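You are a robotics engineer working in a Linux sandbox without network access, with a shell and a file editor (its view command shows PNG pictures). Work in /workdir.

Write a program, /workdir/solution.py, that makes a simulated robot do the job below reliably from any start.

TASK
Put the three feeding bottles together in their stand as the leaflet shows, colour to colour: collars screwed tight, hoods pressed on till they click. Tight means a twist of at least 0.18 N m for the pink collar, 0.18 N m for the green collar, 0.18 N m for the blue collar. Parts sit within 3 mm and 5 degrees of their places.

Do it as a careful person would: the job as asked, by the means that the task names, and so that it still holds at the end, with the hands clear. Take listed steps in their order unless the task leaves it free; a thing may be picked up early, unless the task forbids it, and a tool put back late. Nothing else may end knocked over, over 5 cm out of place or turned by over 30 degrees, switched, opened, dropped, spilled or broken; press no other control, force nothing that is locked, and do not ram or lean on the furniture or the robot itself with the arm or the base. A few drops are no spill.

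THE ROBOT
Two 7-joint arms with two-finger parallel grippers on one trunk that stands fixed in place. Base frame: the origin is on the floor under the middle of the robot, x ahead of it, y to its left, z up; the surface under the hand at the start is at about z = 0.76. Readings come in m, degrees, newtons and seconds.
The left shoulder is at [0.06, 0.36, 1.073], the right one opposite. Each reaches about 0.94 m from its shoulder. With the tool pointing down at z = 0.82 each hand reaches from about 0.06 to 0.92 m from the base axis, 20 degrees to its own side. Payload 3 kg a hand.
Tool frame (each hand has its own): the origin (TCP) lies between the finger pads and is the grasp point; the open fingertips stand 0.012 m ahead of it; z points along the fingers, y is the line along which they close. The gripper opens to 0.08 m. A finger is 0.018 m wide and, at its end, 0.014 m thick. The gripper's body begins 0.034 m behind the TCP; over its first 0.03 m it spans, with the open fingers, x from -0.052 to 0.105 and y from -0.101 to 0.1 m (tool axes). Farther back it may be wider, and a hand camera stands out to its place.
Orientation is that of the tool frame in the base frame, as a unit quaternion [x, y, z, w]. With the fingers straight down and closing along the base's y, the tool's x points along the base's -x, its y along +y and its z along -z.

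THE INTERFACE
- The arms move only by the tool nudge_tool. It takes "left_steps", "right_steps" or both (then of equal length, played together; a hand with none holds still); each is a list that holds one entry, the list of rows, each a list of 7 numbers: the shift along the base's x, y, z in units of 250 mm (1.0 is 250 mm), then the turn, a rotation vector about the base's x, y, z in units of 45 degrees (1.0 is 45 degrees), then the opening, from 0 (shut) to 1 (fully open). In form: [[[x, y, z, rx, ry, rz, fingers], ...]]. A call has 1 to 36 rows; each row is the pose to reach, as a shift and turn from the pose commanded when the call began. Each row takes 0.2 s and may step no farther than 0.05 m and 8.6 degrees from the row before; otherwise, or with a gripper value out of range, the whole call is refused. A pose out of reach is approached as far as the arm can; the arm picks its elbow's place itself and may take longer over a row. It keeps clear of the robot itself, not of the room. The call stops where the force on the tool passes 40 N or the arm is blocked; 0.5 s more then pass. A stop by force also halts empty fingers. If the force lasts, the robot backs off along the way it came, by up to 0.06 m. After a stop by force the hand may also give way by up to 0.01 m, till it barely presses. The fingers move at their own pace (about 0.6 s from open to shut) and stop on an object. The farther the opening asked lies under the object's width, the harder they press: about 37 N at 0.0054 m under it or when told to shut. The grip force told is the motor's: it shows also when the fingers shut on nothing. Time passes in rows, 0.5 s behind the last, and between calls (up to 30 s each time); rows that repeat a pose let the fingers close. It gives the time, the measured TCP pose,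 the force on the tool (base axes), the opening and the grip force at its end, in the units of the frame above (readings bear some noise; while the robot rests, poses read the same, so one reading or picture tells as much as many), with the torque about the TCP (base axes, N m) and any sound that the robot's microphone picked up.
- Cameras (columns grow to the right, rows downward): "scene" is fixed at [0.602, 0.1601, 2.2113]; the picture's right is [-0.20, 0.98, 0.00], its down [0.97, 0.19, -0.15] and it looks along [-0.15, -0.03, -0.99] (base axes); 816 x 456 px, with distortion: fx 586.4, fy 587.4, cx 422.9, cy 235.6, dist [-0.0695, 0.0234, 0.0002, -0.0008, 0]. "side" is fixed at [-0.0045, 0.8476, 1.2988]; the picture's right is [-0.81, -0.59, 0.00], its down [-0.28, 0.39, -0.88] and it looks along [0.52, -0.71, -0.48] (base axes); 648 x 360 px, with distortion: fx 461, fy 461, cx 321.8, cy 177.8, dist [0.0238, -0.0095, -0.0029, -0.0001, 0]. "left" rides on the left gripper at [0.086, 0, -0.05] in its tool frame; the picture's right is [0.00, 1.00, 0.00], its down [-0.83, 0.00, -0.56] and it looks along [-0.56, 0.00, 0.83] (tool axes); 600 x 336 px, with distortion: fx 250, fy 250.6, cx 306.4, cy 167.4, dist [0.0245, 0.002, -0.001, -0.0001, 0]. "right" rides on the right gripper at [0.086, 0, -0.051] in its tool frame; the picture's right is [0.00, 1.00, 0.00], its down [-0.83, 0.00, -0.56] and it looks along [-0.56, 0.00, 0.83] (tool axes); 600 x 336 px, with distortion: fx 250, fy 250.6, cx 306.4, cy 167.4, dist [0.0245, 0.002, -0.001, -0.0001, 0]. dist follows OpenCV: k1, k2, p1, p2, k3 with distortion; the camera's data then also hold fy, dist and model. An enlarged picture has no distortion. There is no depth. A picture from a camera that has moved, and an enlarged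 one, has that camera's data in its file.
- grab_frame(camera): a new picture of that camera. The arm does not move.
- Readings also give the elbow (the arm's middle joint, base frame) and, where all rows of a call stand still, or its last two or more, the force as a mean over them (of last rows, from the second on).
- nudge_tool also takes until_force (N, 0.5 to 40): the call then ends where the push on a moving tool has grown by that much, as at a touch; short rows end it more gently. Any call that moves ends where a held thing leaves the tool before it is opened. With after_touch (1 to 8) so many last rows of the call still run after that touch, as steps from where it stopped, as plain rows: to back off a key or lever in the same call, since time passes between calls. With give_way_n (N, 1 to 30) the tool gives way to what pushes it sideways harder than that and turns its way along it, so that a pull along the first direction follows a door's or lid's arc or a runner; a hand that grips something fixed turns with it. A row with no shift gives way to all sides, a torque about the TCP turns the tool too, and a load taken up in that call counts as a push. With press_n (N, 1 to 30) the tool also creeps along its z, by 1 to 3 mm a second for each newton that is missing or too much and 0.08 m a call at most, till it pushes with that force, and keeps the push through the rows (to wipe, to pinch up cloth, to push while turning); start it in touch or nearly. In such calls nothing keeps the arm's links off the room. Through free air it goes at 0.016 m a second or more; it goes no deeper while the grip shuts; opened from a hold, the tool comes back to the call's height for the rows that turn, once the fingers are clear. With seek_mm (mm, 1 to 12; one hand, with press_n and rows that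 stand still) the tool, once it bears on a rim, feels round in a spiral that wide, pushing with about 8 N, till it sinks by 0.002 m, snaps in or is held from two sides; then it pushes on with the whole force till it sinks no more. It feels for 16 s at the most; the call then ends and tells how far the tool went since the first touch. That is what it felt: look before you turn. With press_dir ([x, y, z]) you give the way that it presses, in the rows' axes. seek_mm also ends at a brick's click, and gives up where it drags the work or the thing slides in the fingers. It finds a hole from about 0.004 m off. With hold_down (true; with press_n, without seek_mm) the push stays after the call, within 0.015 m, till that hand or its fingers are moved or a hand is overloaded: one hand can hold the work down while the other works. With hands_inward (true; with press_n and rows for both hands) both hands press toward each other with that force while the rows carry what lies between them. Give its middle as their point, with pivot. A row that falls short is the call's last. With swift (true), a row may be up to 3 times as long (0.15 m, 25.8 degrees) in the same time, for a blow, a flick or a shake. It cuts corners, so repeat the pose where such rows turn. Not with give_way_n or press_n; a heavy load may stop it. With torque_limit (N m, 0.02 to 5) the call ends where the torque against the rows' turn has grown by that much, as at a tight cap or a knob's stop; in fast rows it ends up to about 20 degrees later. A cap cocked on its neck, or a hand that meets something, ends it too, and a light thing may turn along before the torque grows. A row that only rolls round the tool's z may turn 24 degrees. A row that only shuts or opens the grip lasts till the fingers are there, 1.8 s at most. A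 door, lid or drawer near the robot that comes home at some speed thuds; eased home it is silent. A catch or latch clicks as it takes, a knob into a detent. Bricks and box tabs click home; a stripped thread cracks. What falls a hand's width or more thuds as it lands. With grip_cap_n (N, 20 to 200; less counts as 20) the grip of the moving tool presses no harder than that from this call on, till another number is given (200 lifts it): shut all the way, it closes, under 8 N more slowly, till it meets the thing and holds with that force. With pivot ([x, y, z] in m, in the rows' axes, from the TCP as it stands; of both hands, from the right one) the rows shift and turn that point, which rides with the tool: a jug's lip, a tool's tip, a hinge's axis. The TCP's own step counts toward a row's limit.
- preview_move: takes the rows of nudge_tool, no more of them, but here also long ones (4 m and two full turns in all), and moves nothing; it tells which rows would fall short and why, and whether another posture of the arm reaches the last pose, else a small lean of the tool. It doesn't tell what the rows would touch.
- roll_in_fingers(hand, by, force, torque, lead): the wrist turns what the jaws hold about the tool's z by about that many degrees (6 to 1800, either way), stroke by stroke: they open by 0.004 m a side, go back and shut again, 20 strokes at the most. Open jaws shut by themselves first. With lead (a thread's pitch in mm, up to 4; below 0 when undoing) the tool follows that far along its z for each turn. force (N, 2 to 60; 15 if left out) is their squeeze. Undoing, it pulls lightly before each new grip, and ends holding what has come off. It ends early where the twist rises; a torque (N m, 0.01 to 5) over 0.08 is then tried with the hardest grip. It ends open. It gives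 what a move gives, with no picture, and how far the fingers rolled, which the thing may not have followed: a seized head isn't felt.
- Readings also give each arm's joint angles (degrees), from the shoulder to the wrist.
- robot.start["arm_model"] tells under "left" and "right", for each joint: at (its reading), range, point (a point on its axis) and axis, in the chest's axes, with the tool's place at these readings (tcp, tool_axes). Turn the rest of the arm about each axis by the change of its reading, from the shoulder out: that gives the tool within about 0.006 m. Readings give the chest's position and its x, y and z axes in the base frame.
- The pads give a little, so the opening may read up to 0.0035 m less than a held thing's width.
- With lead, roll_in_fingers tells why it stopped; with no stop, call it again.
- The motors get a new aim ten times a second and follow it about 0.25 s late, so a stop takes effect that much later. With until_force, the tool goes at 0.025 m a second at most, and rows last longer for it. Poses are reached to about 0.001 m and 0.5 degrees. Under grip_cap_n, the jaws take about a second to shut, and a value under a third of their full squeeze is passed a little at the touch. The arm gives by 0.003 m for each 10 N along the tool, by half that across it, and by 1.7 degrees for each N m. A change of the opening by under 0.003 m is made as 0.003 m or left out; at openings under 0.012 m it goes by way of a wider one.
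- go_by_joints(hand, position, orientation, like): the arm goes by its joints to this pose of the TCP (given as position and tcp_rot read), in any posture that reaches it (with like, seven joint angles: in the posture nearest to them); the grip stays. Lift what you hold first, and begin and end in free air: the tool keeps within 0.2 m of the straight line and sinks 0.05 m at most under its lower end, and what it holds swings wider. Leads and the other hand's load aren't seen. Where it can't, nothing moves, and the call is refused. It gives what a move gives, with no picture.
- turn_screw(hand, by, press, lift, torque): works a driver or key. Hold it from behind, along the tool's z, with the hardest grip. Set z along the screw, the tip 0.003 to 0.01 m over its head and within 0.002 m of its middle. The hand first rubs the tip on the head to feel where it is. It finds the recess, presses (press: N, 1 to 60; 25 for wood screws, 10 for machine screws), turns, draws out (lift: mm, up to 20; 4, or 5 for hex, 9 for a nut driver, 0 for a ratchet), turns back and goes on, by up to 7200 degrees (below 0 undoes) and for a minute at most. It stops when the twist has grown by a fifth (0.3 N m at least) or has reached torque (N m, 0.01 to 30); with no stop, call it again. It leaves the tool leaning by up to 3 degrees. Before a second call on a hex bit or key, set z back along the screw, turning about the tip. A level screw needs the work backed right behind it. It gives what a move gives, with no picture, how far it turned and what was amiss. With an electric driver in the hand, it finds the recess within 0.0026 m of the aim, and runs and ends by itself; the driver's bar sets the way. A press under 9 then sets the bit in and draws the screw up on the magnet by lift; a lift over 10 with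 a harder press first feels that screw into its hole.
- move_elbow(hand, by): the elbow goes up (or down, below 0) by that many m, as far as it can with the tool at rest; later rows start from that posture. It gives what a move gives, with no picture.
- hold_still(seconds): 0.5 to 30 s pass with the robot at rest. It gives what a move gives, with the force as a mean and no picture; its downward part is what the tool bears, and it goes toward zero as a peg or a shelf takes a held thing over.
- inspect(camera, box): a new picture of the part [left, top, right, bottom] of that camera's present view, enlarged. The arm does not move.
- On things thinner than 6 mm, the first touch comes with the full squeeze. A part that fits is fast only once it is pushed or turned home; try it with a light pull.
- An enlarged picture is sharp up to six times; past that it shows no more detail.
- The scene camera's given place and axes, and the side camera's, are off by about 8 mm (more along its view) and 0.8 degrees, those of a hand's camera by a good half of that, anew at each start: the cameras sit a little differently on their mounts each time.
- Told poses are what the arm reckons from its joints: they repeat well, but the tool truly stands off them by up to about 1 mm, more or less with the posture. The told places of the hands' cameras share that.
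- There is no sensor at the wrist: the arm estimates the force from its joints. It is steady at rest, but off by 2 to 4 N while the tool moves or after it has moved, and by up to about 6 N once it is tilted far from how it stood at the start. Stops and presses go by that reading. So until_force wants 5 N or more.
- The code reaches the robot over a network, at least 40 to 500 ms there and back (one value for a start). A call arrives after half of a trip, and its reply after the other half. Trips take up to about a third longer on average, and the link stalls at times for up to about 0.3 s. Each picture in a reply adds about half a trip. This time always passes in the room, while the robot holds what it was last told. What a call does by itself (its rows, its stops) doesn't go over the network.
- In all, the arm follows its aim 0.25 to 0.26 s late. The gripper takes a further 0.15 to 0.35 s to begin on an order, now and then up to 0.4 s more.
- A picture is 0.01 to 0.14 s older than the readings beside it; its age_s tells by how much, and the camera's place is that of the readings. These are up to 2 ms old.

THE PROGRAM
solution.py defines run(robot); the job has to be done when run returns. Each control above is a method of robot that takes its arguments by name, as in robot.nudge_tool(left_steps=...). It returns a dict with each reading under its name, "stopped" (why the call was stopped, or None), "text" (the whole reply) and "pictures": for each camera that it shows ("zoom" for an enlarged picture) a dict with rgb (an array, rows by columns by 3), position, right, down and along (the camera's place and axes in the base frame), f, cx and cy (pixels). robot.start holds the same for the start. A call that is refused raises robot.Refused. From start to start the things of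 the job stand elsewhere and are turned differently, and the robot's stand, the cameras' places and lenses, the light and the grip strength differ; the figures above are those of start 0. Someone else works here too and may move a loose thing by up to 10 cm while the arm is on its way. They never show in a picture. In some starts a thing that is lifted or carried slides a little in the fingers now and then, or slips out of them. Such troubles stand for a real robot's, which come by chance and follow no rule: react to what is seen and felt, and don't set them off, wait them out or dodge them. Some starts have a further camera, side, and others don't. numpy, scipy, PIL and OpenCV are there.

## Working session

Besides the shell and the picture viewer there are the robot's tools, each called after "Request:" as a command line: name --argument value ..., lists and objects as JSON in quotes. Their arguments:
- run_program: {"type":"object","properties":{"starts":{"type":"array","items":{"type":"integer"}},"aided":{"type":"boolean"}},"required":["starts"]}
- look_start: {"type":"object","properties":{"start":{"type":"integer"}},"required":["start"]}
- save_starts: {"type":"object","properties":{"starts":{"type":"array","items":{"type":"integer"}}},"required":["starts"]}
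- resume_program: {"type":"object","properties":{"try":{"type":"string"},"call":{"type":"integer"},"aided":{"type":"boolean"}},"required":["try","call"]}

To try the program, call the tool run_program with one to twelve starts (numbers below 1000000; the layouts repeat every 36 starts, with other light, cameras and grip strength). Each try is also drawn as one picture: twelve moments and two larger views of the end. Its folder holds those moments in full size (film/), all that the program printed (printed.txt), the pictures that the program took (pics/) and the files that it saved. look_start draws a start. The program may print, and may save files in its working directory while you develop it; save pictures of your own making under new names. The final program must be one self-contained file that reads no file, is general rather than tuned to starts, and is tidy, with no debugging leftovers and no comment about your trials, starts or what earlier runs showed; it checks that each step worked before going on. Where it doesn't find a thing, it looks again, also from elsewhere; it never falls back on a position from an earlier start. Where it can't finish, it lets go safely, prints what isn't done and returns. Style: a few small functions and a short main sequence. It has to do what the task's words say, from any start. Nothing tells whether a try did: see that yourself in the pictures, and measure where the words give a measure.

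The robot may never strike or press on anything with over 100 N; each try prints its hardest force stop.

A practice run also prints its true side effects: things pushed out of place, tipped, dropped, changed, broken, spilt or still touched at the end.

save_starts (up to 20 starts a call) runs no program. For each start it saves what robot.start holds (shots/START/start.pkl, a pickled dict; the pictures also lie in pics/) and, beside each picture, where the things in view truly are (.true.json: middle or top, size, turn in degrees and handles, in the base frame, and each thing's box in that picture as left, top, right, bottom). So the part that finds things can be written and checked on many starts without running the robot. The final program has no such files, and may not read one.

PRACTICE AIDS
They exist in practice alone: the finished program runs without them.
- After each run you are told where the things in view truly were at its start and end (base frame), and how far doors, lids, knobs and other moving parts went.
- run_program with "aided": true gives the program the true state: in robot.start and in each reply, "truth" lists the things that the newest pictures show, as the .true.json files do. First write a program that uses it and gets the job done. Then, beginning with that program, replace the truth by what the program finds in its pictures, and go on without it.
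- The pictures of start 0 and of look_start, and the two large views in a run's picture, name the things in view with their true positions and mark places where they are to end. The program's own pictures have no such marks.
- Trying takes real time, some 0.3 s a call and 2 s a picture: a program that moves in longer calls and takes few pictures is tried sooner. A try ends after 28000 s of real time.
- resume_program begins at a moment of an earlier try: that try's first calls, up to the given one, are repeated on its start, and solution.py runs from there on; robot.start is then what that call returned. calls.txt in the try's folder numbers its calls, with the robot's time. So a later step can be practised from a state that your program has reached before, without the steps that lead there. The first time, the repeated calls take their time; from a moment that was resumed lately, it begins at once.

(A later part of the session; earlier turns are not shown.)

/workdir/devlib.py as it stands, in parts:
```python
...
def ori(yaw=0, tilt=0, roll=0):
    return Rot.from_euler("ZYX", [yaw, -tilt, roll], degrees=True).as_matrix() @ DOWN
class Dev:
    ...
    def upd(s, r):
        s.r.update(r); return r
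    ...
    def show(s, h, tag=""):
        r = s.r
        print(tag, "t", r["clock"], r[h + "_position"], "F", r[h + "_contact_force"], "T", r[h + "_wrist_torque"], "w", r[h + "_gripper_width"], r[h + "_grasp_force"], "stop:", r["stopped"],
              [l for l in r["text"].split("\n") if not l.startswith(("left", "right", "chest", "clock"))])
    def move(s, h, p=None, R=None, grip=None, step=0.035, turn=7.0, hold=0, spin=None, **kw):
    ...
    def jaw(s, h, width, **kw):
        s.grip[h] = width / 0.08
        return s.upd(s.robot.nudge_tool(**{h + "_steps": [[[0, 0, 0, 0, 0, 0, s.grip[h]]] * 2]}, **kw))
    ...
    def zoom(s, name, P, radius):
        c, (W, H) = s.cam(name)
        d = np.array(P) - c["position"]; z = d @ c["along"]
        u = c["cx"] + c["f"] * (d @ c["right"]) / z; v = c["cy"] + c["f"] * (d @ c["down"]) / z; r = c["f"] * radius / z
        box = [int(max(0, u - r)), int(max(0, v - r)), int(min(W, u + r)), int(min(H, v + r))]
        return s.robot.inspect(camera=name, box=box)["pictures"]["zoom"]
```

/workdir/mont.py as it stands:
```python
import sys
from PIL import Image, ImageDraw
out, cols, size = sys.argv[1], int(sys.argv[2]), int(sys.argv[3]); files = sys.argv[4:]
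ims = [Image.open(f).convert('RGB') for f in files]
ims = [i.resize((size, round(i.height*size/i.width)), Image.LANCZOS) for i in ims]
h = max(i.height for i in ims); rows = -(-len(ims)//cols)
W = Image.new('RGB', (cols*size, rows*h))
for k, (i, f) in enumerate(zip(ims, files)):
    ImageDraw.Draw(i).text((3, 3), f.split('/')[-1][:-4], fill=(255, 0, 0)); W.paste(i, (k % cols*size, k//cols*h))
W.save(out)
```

View /workdir/v/a.png

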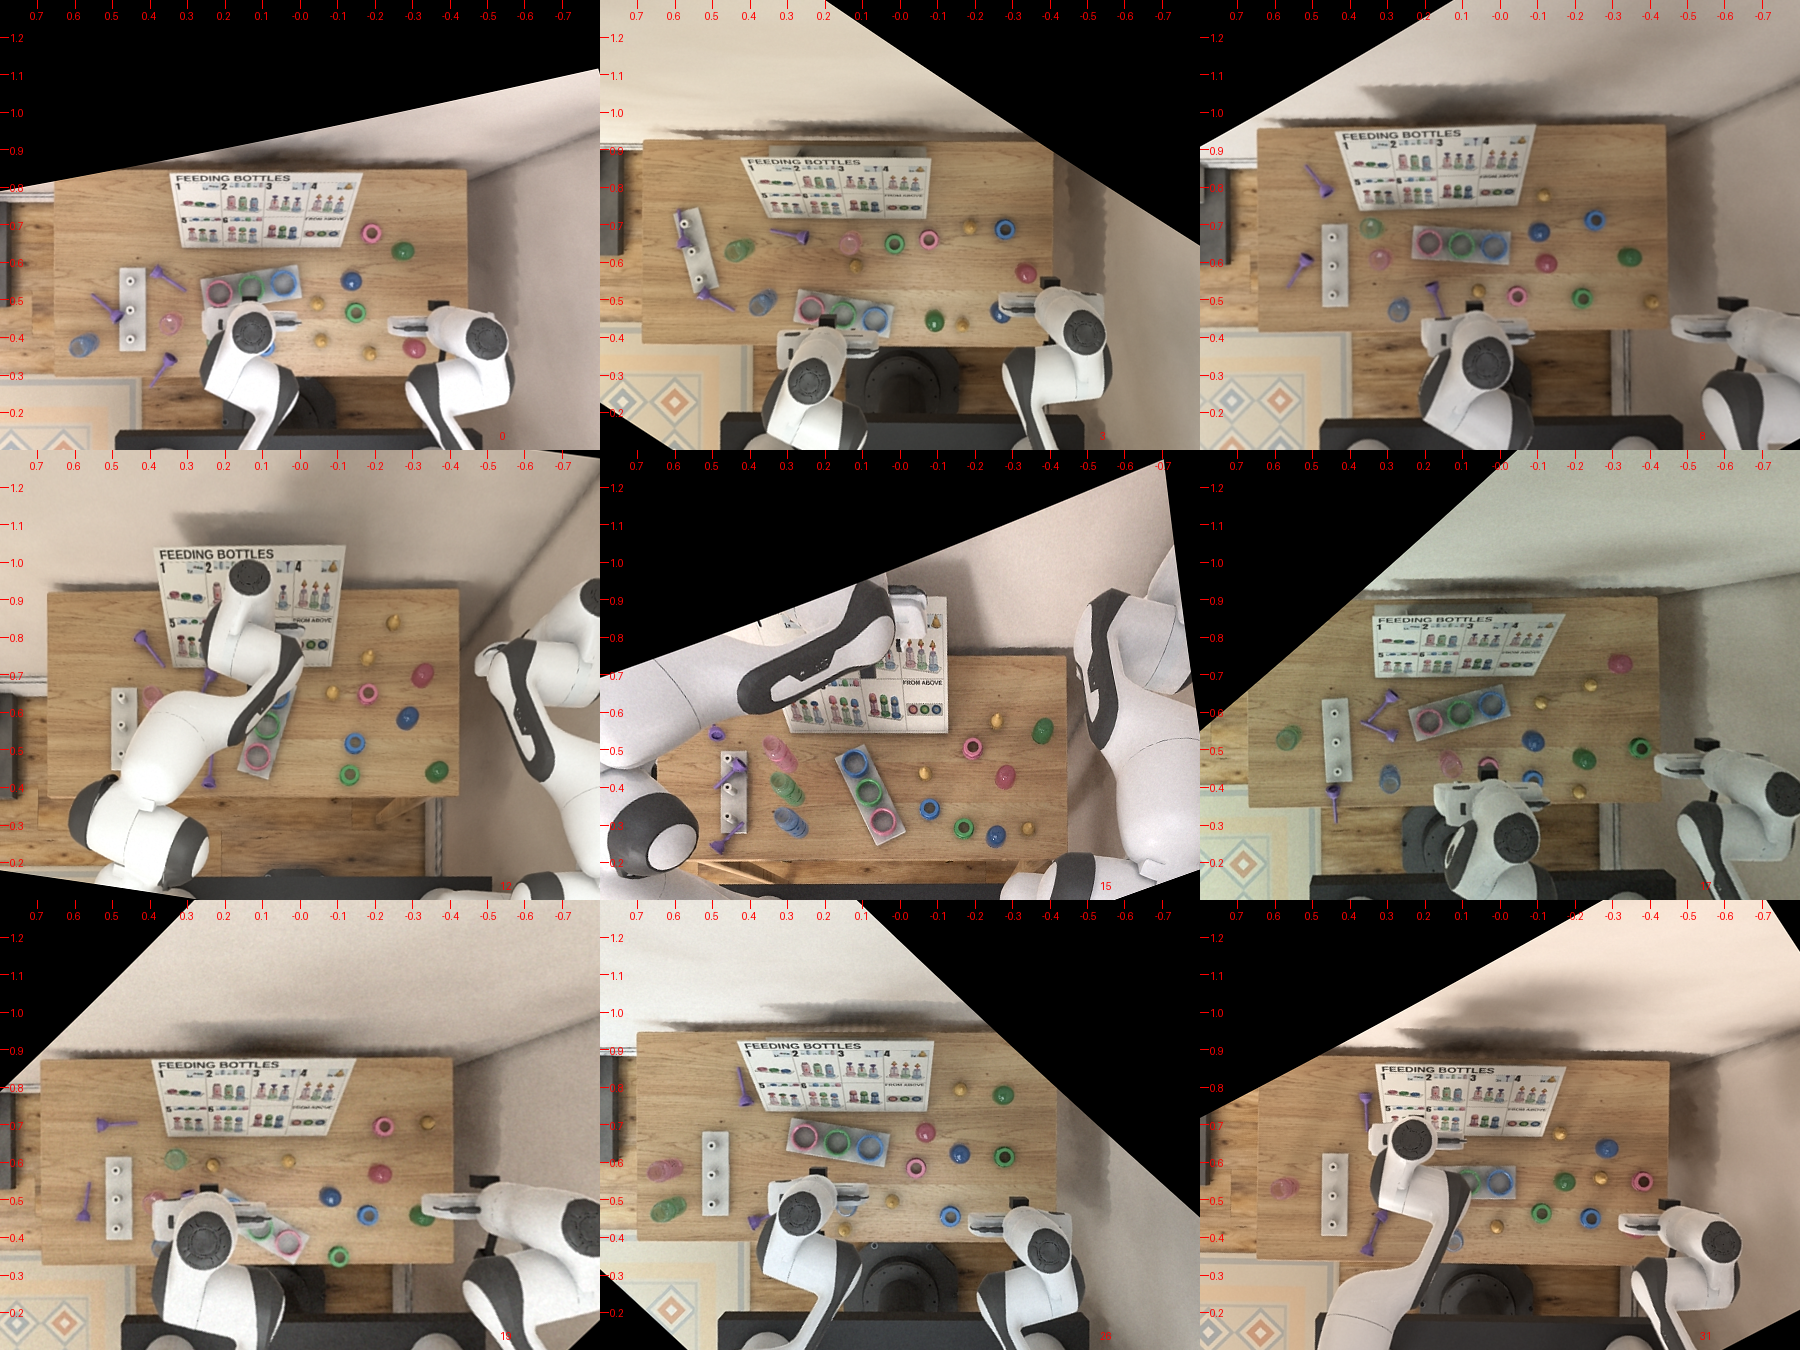

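View /workdir/v/b.png

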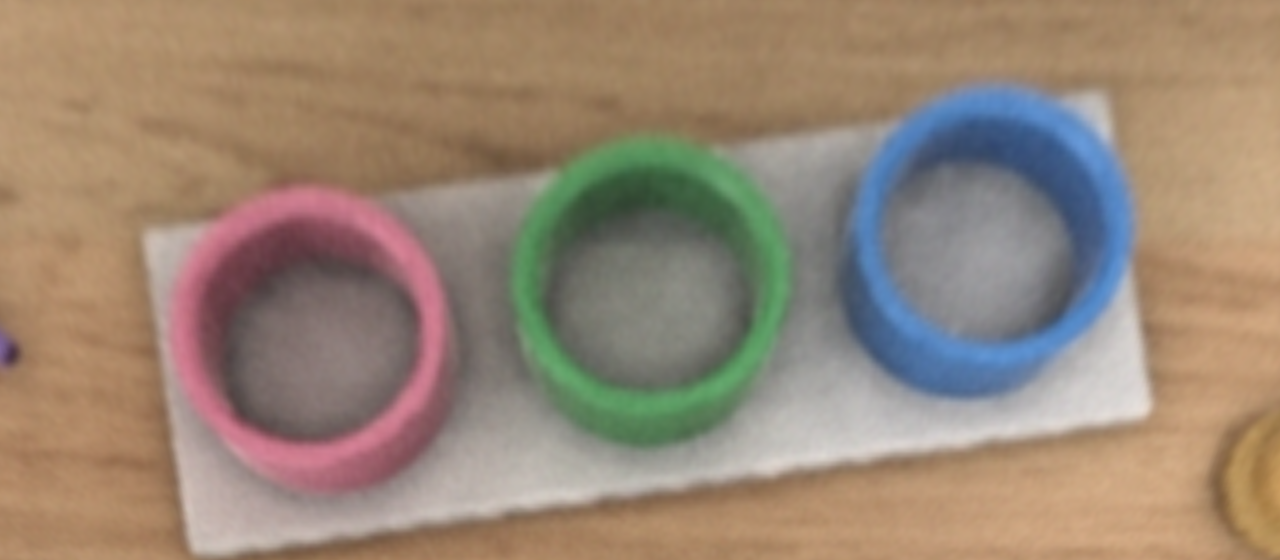

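```bash
cd /workdir; cat > exp.py <<'EOF'
def run(robot):
    d = Dev(robot)
    T = np.array([0.571, 0.0418])
    def watch(h, yaw, z, dist=0.24):
        R = ori(yaw, 55.6); along = R @ [-0.565, 0, 0.825]
        p = np.array([*T, z]) - along * dist - R @ [0.086, 0, -0.05]
        d.move(h, [p[0], p[1], 1.05], R); d.move(h, p, R); d.show(h, "watch")
    watch("right", 60, 0.88, 0.28)
    # bottle
    d.move("left", [0.418, 0.554, 1.0], ori(0), grip=0.8)
    d.move("left", [0.418, 0.554, 0.869], step=0.02, hold=1); d.show("left", "at bottle")
    d.jaw("left", 0, grip_cap_n=25); d.show("left", "grip")
    d.move("left", [0.418, 0.554, 1.02]); d.show("left", "lift")
    d.move("left", [*T, 1.02]); d.move("left", [*T, 0.91], hold=2); d.show("left", "above")
    d.zoom("left", [*T, 0.87], 0.06); d.zoom("right", [*T, 0.80], 0.04)
    d.move("left", [*T, 0.865], step=0.005, until_force=6); d.show("left", "down")
    d.jaw("left", 0.06); d.show("left", "open")
    d.move("left", [*T, 1.0])
    d.zoom("right", [*T, 0.87], 0.03); d.zoom("right", [*T, 0.82], 0.075)
    # tube
    az = np.radians(56); t = np.radians(81); a = np.array([np.sin(t) * np.cos(az), np.sin(t) * np.sin(az), np.cos(t)])
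    F = np.array([0.581, 0.341, 0.771]) + 0.0493 * a
    R = ori(56, -30)
    off = np.array([0.002, 0, 0.004])
    p = F - R @ off
    d.move("left", [p[0], p[1], 1.05], R, grip=0.7); d.move("left", p - R[:, 2] * 0.08); d.zoom("left", F - 0.04 * a, 0.07)
    d.move("left", p, step=0.015, hold=1); d.show("left", "at tube")
    d.jaw("left", 0, grip_cap_n=20); d.show("left", "grip")
    d.move("left", p + [0, 0, 0.25]); d.show("left", "lift")
    al = R.T @ -a; alpha = np.degrees(np.arctan2(al[0], al[2])); print("alpha", alpha)
    R2 = ori(8, alpha)
    q = np.array([*T, 0.88]) - R2 @ off
    d.move("left", q + [0, 0.1, 0.15], R2); d.move("left", q + [0, 0, 0.11], hold=1); d.show("left", "above")
    robot.grab_frame(camera="left"); d.zoom("right", [*T, 0.93], 0.08)
    d.move("left", q + [0, 0, 0.03], step=0.015)
    d.move("left", q + [0, 0, 0.0], step=0.005, until_force=5); d.show("left", "down")
    d.zoom("right", [*T, 0.88], 0.03)
    d.jaw("left", 0.06); d.zoom("right", [*T, 0.88], 0.03)
    d.move("left", q + [-0.03, 0, 0.06]); d.move("left", [0.45, 0.3, 1.1], ori(0))
    d.move("right", [0.45, -0.2, 1.05]); d.move("right", [0.45, -0.2, 1.05], ori(0))
    watch("left", -50, 0.90, 0.30)
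    # teat
    P = np.array([0.517, -0.048])
    d.move("right", [*P, 0.95], ori(10), grip=0.6); d.move("right", [*P, 0.785], step=0.02, hold=1); d.show("right", "at teat")
    d.jaw("right", 0, grip_cap_n=20); d.show("right", "grip")
    d.move("right", [*P, 0.96]); d.move("right", [*T, 0.96]); d.move("right", [*T, 0.925], hold=1)
    d.zoom("right", [*T, 0.915], 0.04); d.zoom("left", [*T, 0.91], 0.04)
    d.move("right", [*T, 0.895], step=0.005, until_force=5); d.show("right", "down")
    d.jaw("right", 0.05); d.move("right", [*T, 1.0])
    d.zoom("left", [*T, 0.90], 0.035)
    # collar
    P = np.array([0.407, 0.092])
    d.move("right", [*P, 1.0], ori(10), grip=0.9); d.move("right", [*P, 0.7825], step=0.02, hold=1); d.show("right", "at collar")
    d.jaw("right", 0, grip_cap_n=40); d.show("right", "grip")
    d.move("right", [*P, 0.97]); d.move("right", [*T, 0.97], hold=1)
    d.zoom("right", [*T, 0.955], 0.04); d.zoom("left", [*T, 0.95], 0.04)
    d.move("right", [*T, 0.915], step=0.01)
    d.move("right", [*T, 0.88], step=0.005, until_force=6); d.show("right", "down")
    d.zoom("left", [*T, 0.90], 0.04)
EOF
cat devlib.py exp.py > solution.py
```

```text
(no output)
```

Request:
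run_program --starts '[0]' --aided true

```text
start 0: the program ran to its end; ended at 97 s after 58 calls; force stops 2, the hardest at 50 N; side effects: none; picture: runs/006_start0/film.png
truly, at the start (base frame, m): bottle stand middle [0.559, 0.127, 0.776], turned -82.0 degrees; pink feeding bottle middle [0.473, 0.332, 0.817], turned 20.0 degrees; vent tube middle [0.515, 0.51, 0.775], turned -39.0 degrees; teat middle [0.42, -0.057, 0.782], turned 159.0 degrees; green feeding bottle middle [0.429, 0.214, 0.817], turned -25.0 degrees; vent tube middle [0.34, 0.366, 0.768], turned -126.0 degrees; teat middle [0.386, -0.186, 0.782], turned 40.0 degrees; blue feeding bottle middle [0.418, 0.554, 0.817], turned 87.0 degrees; vent tube middle [0.581, 0.341, 0.771], turned 146.0 degrees; teat middle [0.517, -0.048, 0.782], turned 172.0 degrees; pink collar middle [0.703, -0.19, 0.769], turned 179.0 degrees; pink hood middle [0.401, -0.301, 0.785], turned 138.0 degrees; green collar middle [0.494, -0.148, 0.769], turned -9.0 degrees; green hood middle [0.656, -0.273, 0.785], turned 33.0 degrees; blue collar middle [0.407, 0.092, 0.769], turned -75.0 degrees; blue hood middle [0.578, -0.136, 0.785], turned -48.0 degrees
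truly, at the end (base frame, m): bottle stand middle [0.559, 0.127, 0.776], turned -82.0 degrees; pink feeding bottle middle [0.473, 0.332, 0.817], turned 20.0 degrees; vent tube middle [0.516, 0.509, 0.775], turned -36.0 degrees; teat middle [0.42, -0.057, 0.782], turned 159.0 degrees; green feeding bottle middle [0.429, 0.214, 0.817], turned -25.0 degrees; vent tube middle [0.34, 0.366, 0.768], turned -126.0 degrees; teat middle [0.386, -0.186, 0.782], turned 40.0 degrees; blue feeding bottle middle [0.418, 0.555, 0.817], turned 87.0 degrees; vent tube middle [0.651, 0.131, 0.771], turned -26.0 degrees; teat middle [0.575, 0.04, 0.795], turned -157.0 degrees; pink collar middle [0.703, -0.19, 0.769], turned 179.0 degrees; pink hood middle [0.401, -0.301, 0.785], turned 138.0 degrees; green collar middle [0.494, -0.148, 0.769], turned -9.0 degrees; green hood middle [0.656, -0.273, 0.785], turned 33.0 degrees; blue collar middle [0.407, 0.092, 0.769], turned -75.0 degrees; blue hood middle [0.578, -0.136, 0.785], turned -48.0 degrees
 hardest at 50 N']
alpha 50.99999999999999
above t 49.3 [0.5693, 0.0414, 0.9942] F [-3.6, -2.0, -1.7] T [-0.44, -0.23, 0.19] w 0.0374 17.3 stop: None ['the right forearm leant on something, up to 25 N', 'hardest press of base, trunk or arm so far: 100 N', 'stops so far: 4, the hardest at 50 N']
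down t 52.5 [0.5665, 0.0418, 0.9648] F [-3.7, -2.2, -1.1] T [-0.23, -0.26, 0.23] w 0.0374 17.0 stop: stopped in row 3 (right hand): the arm was blocked (forearm on something outside); the commanded pose is now the measured one ['the right forearm leant on something, up to 48 N', 'hardest press of base, trunk or arm so far: 100 N', 'stops so far: 6, the hardest at 50 N', 'stopped in row 3 (right hand): the arm was blocked (forearm on something outside); the commanded pose is now the measured one']
watch t 67.0 [0.4361, 0.2034, 0.9427] F [-3.0, -2.0, -1.2] T [-0.4, -0.13, 0.45] w 0.0604 0.0 stop: None ['hardest press of base, trunk or arm so far: 100 N', 'stops so far: 9, the hardest at 50 N']
at teat t 71.5 [0.5168, -0.0489, 0.7849] F [-1.3, -1.8, 1.4] T [0.19, -0.17, 0.09] w 0.048 0.1 stop: None ['hardest press of base, trunk or arm so far: 100 N', 'stops so far: 9, the hardest at 50 N']
grip t 73.6 [0.5169, -0.0491, 0.785] F [-1.3, -1.8, 1.4] T [0.19, -0.18, 0.08] w 0.0216 15.3 stop: None ['hardest press of base, trunk or arm so far: 100 N', 'stops so far: 9, the hardest at 50 N']
down t 80.5 [0.5708, 0.0419, 0.895] F [1.3, 0.1, 0.2] T [-0.01, 0.08, 0.09] w 0.0199 18.1 stop: None ['hardest press of base, trunk or arm so far: 100 N', 'stops so far: 9, the hardest at 50 N']
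at collar t 87.3 [0.4126, 0.0928, 0.9235] F [1.0, -0.4, 1.0] T [0.01, -0.02, -0.08] w 0.0718 0.1 stop: stopped in row 6 (right hand): the force on the tool passed its limit at 40 N (the readings are from after the stop); the commanded pose is now the measured one ['hardest press of base, trunk or arm so far: 100 N', 'stops so far: 10, the hardest at 50 N', 'stopped in row 6 (right hand): the force on the tool passed its limit at 40 N (the readings are from after the stop); the commanded pose is now the measured one']
grip t 89.3 [0.4127, 0.0925, 0.9235] F [0.2, -0.2, 0.2] T [0.07, -0.04, -0.04] w 0.0 28.8 stop: None ['hardest press of base, trunk or arm so far: 100 N', 'stops so far: 10, the hardest at 50 N']
down t 97.0 [0.5709, 0.042, 0.8801] F [0.8, -0.8, 1.3] T [0.1, 0.1, 0.13] w 0.0 28.5 stop: None ['hardest press of base, trunk or arm so far: 100 N', 'stops so far: 10, the hardest at 50 N']
```

```bash
cd /workdir; cut -c1-400 runs/006_start0/printed.txt | head -12
```

```text
watch t 5.8 [0.4756, -0.1252, 1.0442] F [3.0, 1.9, 1.6] T [-0.22, 0.24, 0.21] w 0.08 0.1 stop: stopped in row 1 (right hand): the arm was blocked; the commanded pose is now the measured one ['the right forearm leant on something, up to 58 N', 'hardest press of base, trunk or arm so far: 100 N', 'stops so far: 2', 'stopped in row 1 (right hand): the arm was blocked; the commanded pose is now the me
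at bottle t 12.0 [0.4285, 0.5425, 0.8903] F [1.9, 3.0, -1.7] T [-0.45, 0.09, 0.13] w 0.064 0.0 stop: stopped in row 24 (left hand): the force on the tool passed its limit at 50 N (the readings are from after the stop); the commanded pose is now the measured one ['the right forearm leant on something, up to 28 N', 'hardest press of base, trunk or arm so far: 100 N', 'stops so far: 4, the hardest at
grip t 15.3 [0.428, 0.5418, 0.8917] F [-0.4, 1.4, -0.5] T [-0.17, -0.06, 0.02] w 0.0 16.6 stop: None ['hardest press of base, trunk or arm so far: 100 N', 'stops so far: 4, the hardest at 50 N']
lift t 17.6 [0.418, 0.5541, 1.0191] F [-0.2, -0.4, -1.4] T [-0.1, 0.03, -0.04] w 0.0 16.5 stop: None ['the right forearm leant on something, up to 16 N', 'hardest press of base, trunk or arm so far: 100 N', 'stops so far: 4, the hardest at 50 N']
above t 24.1 [0.5708, 0.0419, 0.9104] F [0.3, 2.2, 0.5] T [-0.25, 0.04, 0.03] w 0.0 16.5 stop: None ['the right forearm leant on something, up to 21 N', 'hardest press of base, trunk or arm so far: 100 N', 'stops so far: 4, the hardest at 50 N']
down t 27.3 [0.5715, 0.0416, 0.8644] F [-0.7, -0.3, -0.4] T [-0.1, -0.11, 0.11] w 0.0 16.7 stop: None ['the right forearm leant on something, up to 19 N', 'hardest press of base, trunk or arm so far: 100 N', 'stops so far: 4, the hardest at 50 N']
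open t 29.0 [0.5711, 0.0413, 0.865] F [-0.4, 0.8, -0.6] T [-0.21, -0.02, 0.02] w 0.0595 0.1 stop: None ['the right forearm leant on something, up to 20 N', 'hardest press of base, trunk or arm so far: 100 N', 'stops so far: 4, the hardest at 50 N']
at tube t 39.0 [0.6115, 0.3852, 0.785] F [3.0, 2.4, 11.4] T [0.46, 0.32, -0.12] w 0.0554 0.2 stop: None ['the right forearm leant on something, up to 27 N', 'hardest press of base, trunk or arm so far: 100 N', 'stops so far: 4, the hardest at 50 N']
grip t 41.0 [0.6108, 0.3854, 0.7852] F [-2.2, 3.2, 9.6] T [0.17, 0.24, 0.14] w 0.0375 17.9 stop: None ['the right forearm leant on something, up to 27 N', 'hardest press of base, trunk or arm so far: 100 N', 'stops so far: 4, the hardest at 50 N']
lift t 44.1 [0.6096, 0.3831, 1.0268] F [0.0, 0.0, -0.3] T [-0.17, -0.03, -0.06] w 0.0374 17.3 stop: None ['the right forearm leant on something, up to 22 N', 'hardest press of base, trunk or arm so far: 100 N', 'stops so far: 4, the hardest at 50 N']
alpha 50.99999999999999
above t 49.3 [0.5693, 0.0414, 0.9942] F [-3.6, -2.0, -1.7] T [-0.44, -0.23, 0.19] w 0.0374 17.3 stop: None ['the right forearm leant on something, up to 25 N', 'hardest press of base, trunk or arm so far: 100 N', 'stops so far: 4, the hardest at 50 N']
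```

View /workdir/runs/006_start0/film.png

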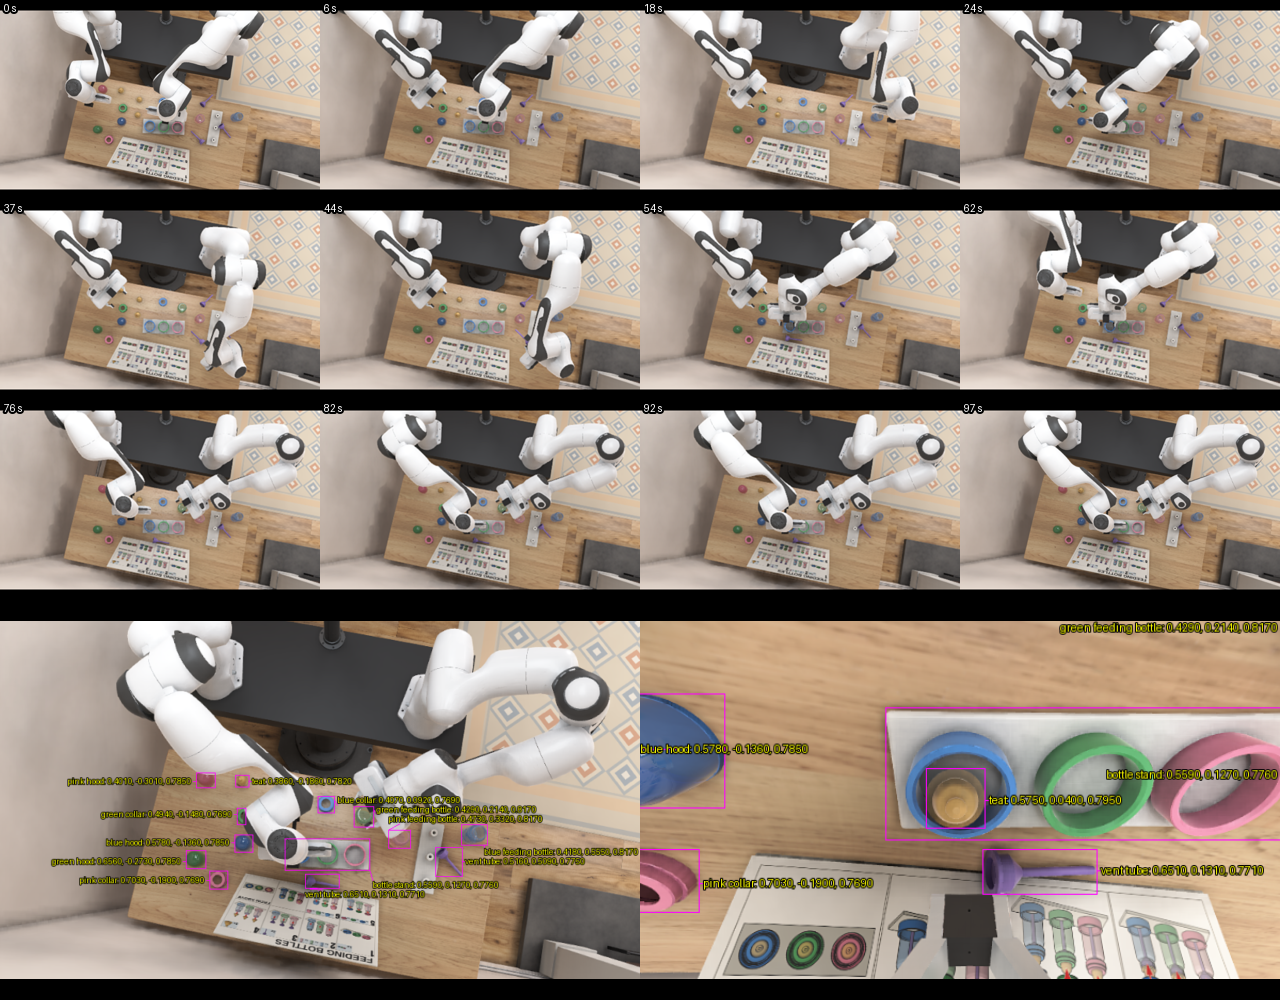

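```bash
cd /workdir
cat > exp.py <<'EOF'
def run(robot):
    d = Dev(robot)
    T = np.array([0.547, 0.2122])
    def watch(h, yaw, z, dist=0.24):
        R = ori(yaw, 50); along = R @ [-0.565, 0, 0.825]
        p = np.array([*T, z]) - along * dist - R @ [0.086, 0, -0.05]
        d.move(h, [p[0], p[1], 1.05], R); d.move(h, p, R); d.show(h, "watch")
    # bottle
    P=[0.473, 0.332]
    d.move("left", [*P, 1.0], ori(0), grip=0.8)
    d.move("left", [*P, 0.869], step=0.02, hold=1); d.show("left", "at bottle")
    d.jaw("left", 0, grip_cap_n=25); d.show("left", "grip")
    d.move("left", [*P, 0.93]); d.show("left", "lift")
    d.move("left", [*T, 0.93]); d.move("left", [*T, 0.91], hold=2); d.show("left", "above")
    d.zoom("left", [*T, 0.85], 0.07)
    d.move("left", [*T, 0.865], step=0.005, until_force=6); d.show("left", "down")
    d.jaw("left", 0.06); d.show("left", "open")
    d.move("left", [*T, 1.0])
    d.zoom("side", [*T, 0.82], 0.075)
    # tube
    az = np.radians(56); t = np.radians(81); a = np.array([np.sin(t) * np.cos(az), np.sin(t) * np.sin(az), np.cos(t)])
    F = np.array([0.581, 0.341, 0.771]) + 0.0493 * a
    R = ori(56, -30)
    off = np.array([0.002, 0, 0.004])
    p = F - R @ off
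    d.move("left", [p[0], p[1], 1.05], R, grip=0.6); d.move("left", p - R[:, 2] * 0.08); d.zoom("left", F - 0.04 * a, 0.07)
    d.move("left", p, step=0.015, hold=1); print(p); d.show("left", "at tube"); d.zoom("side", F, 0.07)
    d.jaw("left", 0, grip_cap_n=20); d.show("left", "grip")
    d.move("left", p + [0, 0, 0.25]); d.show("left", "lift")
    al = R.T @ -a; alpha = np.degrees(np.arctan2(al[0], al[2])); print("alpha", alpha)
    R2 = ori(8, alpha)
    q = np.array([*T, 0.884]) - R2 @ off
    d.move("left", q + [0, 0.05, 0.15], R2); d.move("left", q + [0, 0, 0.11], hold=1); d.show("left", "above"); print(d.r["left_joint angles"])
    robot.grab_frame(camera="left"); d.zoom("side", [*T, 0.93], 0.08)
    d.move("left", q + [0, 0, 0.03], step=0.015)
    d.move("left", q + [0, 0, 0.0], step=0.005, until_force=5); d.show("left", "down")
    d.zoom("left", [*T, 0.88], 0.03)
    d.jaw("left", 0.06); d.zoom("left", [*T, 0.88], 0.03)
    d.move("left", q + [-0.03, 0, 0.06]); d.move("left", [0.45, 0.4, 1.1], ori(0))
    watch("left", -70, 0.90, 0.30)
    d.zoom("left", [*T, 0.87], 0.035); d.zoom("left", [*T, 0.83], 0.075)
    # teat
    P = np.array([0.517, -0.048])
    d.move("right", [*P, 0.95], ori(10), grip=0.6); d.move("right", [*P, 0.782], step=0.02, hold=1); d.show("right", "at teat")
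    d.jaw("right", 0, grip_cap_n=20); d.show("right", "grip")
    d.move("right", [*P, 0.96]); d.move("right", [*T, 0.96]); d.move("right", [*T, 0.925], hold=1)
    d.zoom("right", [*T, 0.915], 0.04); d.zoom("left", [*T, 0.91], 0.04)
    d.move("right", [*T, 0.895], step=0.005, until_force=5); d.show("right", "down")
    d.jaw("right", 0.05); d.move("right", [*T, 1.0])
    d.zoom("left", [*T, 0.90], 0.035)
    # collar
    P = np.array([0.494, -0.148])
    P = np.array([0.703, -0.19])
    d.move("right", [*P, 1.0], ori(10), grip=0.9); d.move("right", [*P, 0.7825], step=0.02, hold=1); d.show("right", "at collar")
    d.jaw("right", 0, grip_cap_n=40); d.show("right", "grip")
    d.move("right", [*P, 0.97]); d.move("right", [*T, 0.97], hold=1)
    d.zoom("right", [*T, 0.955], 0.04); d.zoom("left", [*T, 0.95], 0.04)
    d.move("right", [*T, 0.915], step=0.01)
    d.move("right", [*T, 0.88], step=0.005, until_force=6); d.show("right", "down")
    d.zoom("left", [*T, 0.90], 0.04)
    print(d.r["text"])
EOF
cat devlib.py exp.py > solution.py
```

```text
(no output)
```

Request:
run_program --starts '[0]' --aided true

```text
start 0: the program ran to its end; ended at 83 s after 55 calls; force stops 1, the hardest at 40 N; side effects: wh fb teat blue is still touched; picture: runs/007_start0/film.png
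truly, at the start (base frame, m): bottle stand middle [0.559, 0.127, 0.776], turned -82.0 degrees; pink feeding bottle middle [0.473, 0.332, 0.817], turned 20.0 degrees; vent tube middle [0.515, 0.51, 0.775], turned -39.0 degrees; teat middle [0.42, -0.057, 0.782], turned 159.0 degrees; green feeding bottle middle [0.429, 0.214, 0.817], turned -25.0 degrees; vent tube middle [0.34, 0.366, 0.768], turned -126.0 degrees; teat middle [0.386, -0.186, 0.782], turned 40.0 degrees; blue feeding bottle middle [0.418, 0.554, 0.817], turned 87.0 degrees; vent tube middle [0.581, 0.341, 0.771], turned 146.0 degrees; teat middle [0.517, -0.048, 0.782], turned 172.0 degrees; pink collar middle [0.703, -0.19, 0.769], turned 179.0 degrees; pink hood middle [0.401, -0.301, 0.785], turned 138.0 degrees; green collar middle [0.494, -0.148, 0.769], turned -9.0 degrees; green hood middle [0.656, -0.273, 0.785], turned 33.0 degrees; blue collar middle [0.407, 0.092, 0.769], turned -75.0 degrees; blue hood middle [0.578, -0.136, 0.785], turned -48.0 degrees
truly, at the end (base frame, m): bottle stand middle [0.559, 0.127, 0.776], turned -82.0 degrees; pink feeding bottle middle [0.546, 0.212, 0.827], turned 17.0 degrees; vent tube middle [0.516, 0.509, 0.775], turned -37.0 degrees; teat middle [0.42, -0.057, 0.782], turned 159.0 degrees; green feeding bottle middle [0.429, 0.215, 0.817], turned -24.0 degrees; vent tube middle [0.34, 0.366, 0.768], turned -126.0 degrees; teat middle [0.386, -0.186, 0.782], turned 40.0 degrees; blue feeding bottle middle [0.418, 0.554, 0.817], turned 87.0 degrees; vent tube middle [0.546, 0.213, 0.836], turned 103.0 degrees; teat middle [0.547, 0.213, 0.899], turned 172.0 degrees; pink collar middle [0.703, -0.19, 0.769], turned 179.0 degrees; pink hood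 middle [0.401, -0.301, 0.785], turned 138.0 degrees; green collar middle [0.494, -0.148, 0.769], turned -9.0 degrees; green hood middle [0.656, -0.273, 0.785], turned 33.0 degrees; blue collar middle [0.407, 0.092, 0.769], turned -75.0 degrees; blue hood middle [0.578, -0.136, 0.785], turned -48.0 degrees
547, 0.2119, 0.9032] F [1.1, 0.1, 3.0] T [-0.05, -0.03, 0.2] w 0.0199 17.5 stop: stopped in row 7 (right hand): the force on the tool changed by as much as was asked; the commanded pose now lies on the row's line, as far along as the tool got ["stopped in row 7 (right hand): the force on the tool changed by as much as was asked; the commanded pose now lies on the row's line, as far along as the tool got"]
at collar t 71.8 [0.7036, -0.1897, 0.7932] F [-0.2, 1.0, 0.4] T [-0.2, -0.07, 0.1] w 0.072 0.1 stop: stopped in row 12 (right hand): the force on the tool passed its limit at 40 N (the readings are from after the stop); the commanded pose is now the measured one ['stops so far: 1, the hardest at 40 N', 'stopped in row 12 (right hand): the force on the tool passed its limit at 40 N (the readings are from after the stop); the commanded pose is now the measured one']
grip t 73.5 [0.7036, -0.1895, 0.7934] F [0.0, 1.1, 0.6] T [-0.21, -0.04, 0.08] w 0.0 27.7 stop: None ['stops so far: 1, the hardest at 40 N']
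down t 82.5 [0.5483, 0.2136, 0.93] F [2.8, -3.1, 8.2] T [0.28, 0.16, 0.09] w 0.0 27.3 stop: stopped in row 3 (right hand): the force on the tool changed by as much as was asked; the commanded pose now lies on the row's line, as far along as the tool got ['stops so far: 1, the hardest at 40 N', "stopped in row 3 (right hand): the force on the tool changed by as much as was asked; the commanded pose now lies on the row's line, as far along as the tool got"]
clock: 82.5
left_position: [0.477, 0.4046, 0.9631]
left_tcp_rot: [0.52, 0.743, -0.24, 0.346]
left_contact_force: [-1.6, -0.4, -0.7]
left_wrist_torque: [-0.36, -0.02, 0.07]
left_gripper_width: 0.0603
left_grasp_force: 0.1
left_joint angles: [59.1, -81.0, -92.3, 151.0, -45.7, 47.2, -59.9]
left_elbow: [-0.0299, 0.6708, 1.1189]
right_position: [0.5483, 0.2136, 0.93]
right_tcp_rot: [-0.089, 0.996, 0.003, 0.002]
right_contact_force: [2.8, -3.1, 8.2]
right_wrist_torque: [0.28, 0.16, 0.09]
right_gripper_width: 0.0
right_grasp_force: 27.3
right_joint angles: [39.9, 46.6, 14.3, 70.8, -11.6, 63.5, 44.8]
right_elbow: [0.2652, -0.1618, 1.232]
right joints allow a turn about the tool's z of: [80.0, -270.0]
chest position: [0.0001, 0.0002, 1.0729]
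chest axes: [[1.0, 0.0, 0.0001], [0.0, 1.0, -0.0001], [-0.0001, 0.0001, 1.0]]
stops so far: 1, the hardest at 40 N
stopped in row 3 (right hand): the force on the tool changed by as much as was asked; the commanded pose now lies on the row's line, as far along as the tool got
```

```bash
cd /workdir; cut -c1-170 runs/007_start0/printed.txt | head -18; python3 mont.py v/a.png 4 480 runs/007_start0/pics/0[0-9][0-9]_zoom.png runs/007_start0/pics/0[1-9]*_left.png; cat runs/007_start0/calls.txt | tail -22 | tr '\n' ';'
```

```text
at bottle t 4.1 [0.4738, 0.3324, 0.8692] F [-0.5, 0.7, 0.1] T [-0.18, -0.11, 0.09] w 0.064 0.0 stop: None []
grip t 6.6 [0.4739, 0.3322, 0.8709] F [-1.3, 0.8, 5.0] T [-0.21, -0.06, -0.09] w 0.0391 21.9 stop: None []
lift t 7.7 [0.4726, 0.3325, 0.9284] F [-0.8, 0.3, -0.8] T [-0.06, -0.02, -0.01] w 0.0391 21.7 stop: None []
above t 10.7 [0.5473, 0.2128, 0.9099] F [0.2, 0.8, -0.2] T [-0.14, 0.11, -0.03] w 0.0391 22.1 stop: None []
down t 13.2 [0.5474, 0.2119, 0.8809] F [0.4, -2.6, 0.0] T [-0.17, -0.13, 0.0] w 0.0391 21.2 stop: stopped in row 8 (left hand): the force on the tool changed by as much a
open t 14.7 [0.5474, 0.212, 0.881] F [0.2, -0.5, 0.1] T [0.0, 0.04, -0.05] w 0.0601 0.0 stop: None []
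[0.61031574 0.38446237 0.78117632]
at tube t 23.2 [0.6116, 0.3859, 0.7851] F [1.2, 2.8, 8.9] T [0.28, 0.31, 0.01] w 0.0481 0.0 stop: None []
grip t 25.2 [0.6106, 0.3862, 0.785] F [-1.5, 3.2, 10.5] T [0.4, 0.29, 0.05] w 0.0375 17.2 stop: None []
lift t 27.4 [0.609, 0.3833, 1.0276] F [-0.2, 0.5, 0.6] T [-0.16, -0.07, -0.13] w 0.0374 17.8 stop: None []
alpha 50.99999999999999
above t 33.0 [0.5457, 0.2127, 0.9983] F [-3.1, -1.2, -0.7] T [-0.27, -0.07, 0.24] w 0.0374 18.0 stop: None []
[71.8, -13.7, -55.2, 146.5, -109.1, 28.3, 118.9]
down t 36.5 [0.5444, 0.211, 0.9174] F [-3.0, -2.7, -0.9] T [-0.24, -0.19, 0.23] w 0.0374 18.3 stop: stopped in row 2 (left hand): the force on the tool changed by as much
watch t 46.7 [0.4773, 0.4048, 0.9629] F [-2.7, -1.0, 0.0] T [-0.15, 0.03, 0.32] w 0.0603 0.0 stop: None []
at teat t 52.0 [0.5176, -0.0485, 0.7818] F [-0.7, 0.0, 0.1] T [-0.01, -0.07, 0.24] w 0.048 0.1 stop: None []
grip t 54.5 [0.5176, -0.0485, 0.7819] F [-0.7, 0.1, -0.2] T [-0.03, -0.06, 0.24] w 0.0216 15.5 stop: None []
down t 62.4 [0.547, 0.2119, 0.9032] F [1.1, 0.1, 3.0] T [-0.05, -0.03, 0.2] w 0.0199 17.5 stop: stopped in row 7 (right hand): the force on the tool changed by as much as
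34 49.4 s nudge_tool;35 52.0 s nudge_tool;36 54.5 s nudge_tool;37 56.4 s nudge_tool;38 58.7 s nudge_tool;39 59.8 s nudge_tool;40 60.0 s inspect;41 60.3 s inspect;42 62.4 s nudge_tool;43 63.9 s nudge_tool;44 65.2 s nudge_tool;45 65.4 s inspect;46 68.8 s nudge_tool;47 71.8 s nudge_tool;48 73.5 s nudge_tool;49 75.4 s nudge_tool;50 78.9 s nudge_tool;51 79.1 s inspect;52 79.3 s inspect;53 81.3 s nudge_tool;54 82.5 s nudge_tool;55 82.7 s inspect;
```

View /workdir/v/a.png

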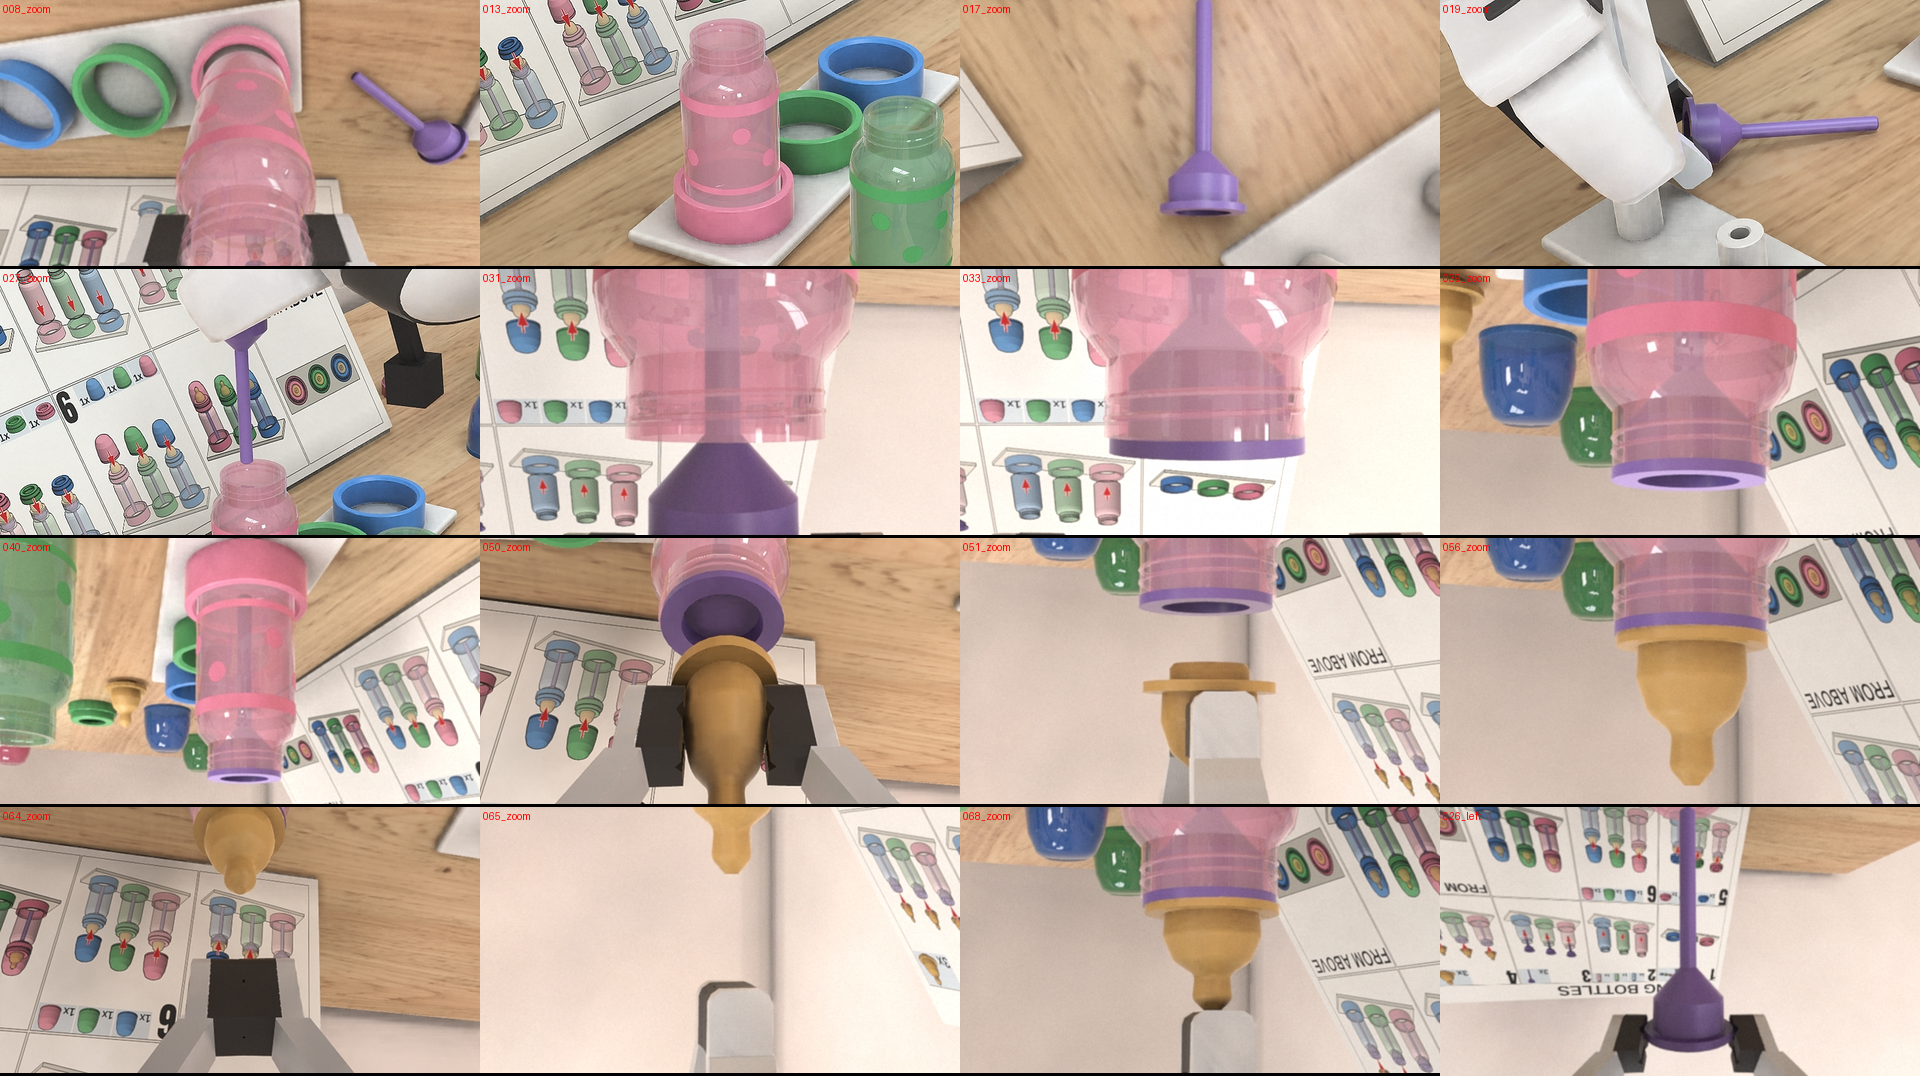

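```bash
cd /workdir
cat > exp.py <<'EOF'
def run(robot):
    d = Dev(robot)
    d.upd(robot.hold_still(seconds=0.5))
    T = np.array([0.547, 0.2122])
    P = np.array([0.703, -0.19])
    d.move("right", [*P, 1.0], ori(90), grip=0.9); d.move("right", [*P, 0.7825], step=0.015, hold=1); d.show("right", "at collar")
    d.jaw("right", 0, grip_cap_n=200); d.show("right", "grip")
    d.move("right", [*P, 0.97]); d.move("right", [*T, 0.97], ori(150), hold=1)
    print(d.r["right_joint angles"])
    d.zoom("right", [*T, 0.955], 0.04); d.zoom("left", [*T, 0.95], 0.04)
    d.move("right", [*T, 0.915], step=0.01)
    d.move("right", [*T, 0.88], step=0.005, until_force=7); d.show("right", "down")
    d.zoom("left", [*T, 0.90], 0.04)
    r = d.upd(robot.nudge_tool(right_steps=[[[0,0,0,0,0,0,0]]*5], press_n=12)); d.show("right", "press")
    for k in range(8):
        r = d.upd(robot.nudge_tool(right_steps=[[[0,0,0,0,0,-i*6/45,0] for i in range(1,6)]+[[0,0,0,0,0,-30/45,0]]*2], press_n=12)); d.show("right", "turn")
        if k % 3 == 1: d.zoom("left", [*T, 0.86], 0.06)
        print([ (t['name'],t['centre'],t['yaw']) for t in r['truth'] if 'pink' in t['name'] and 'hood' not in t['name']])
    print(d.r["right_joint angles"])
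EOF
cat devlib.py exp.py > solution.py
```

```text
(no output)
```

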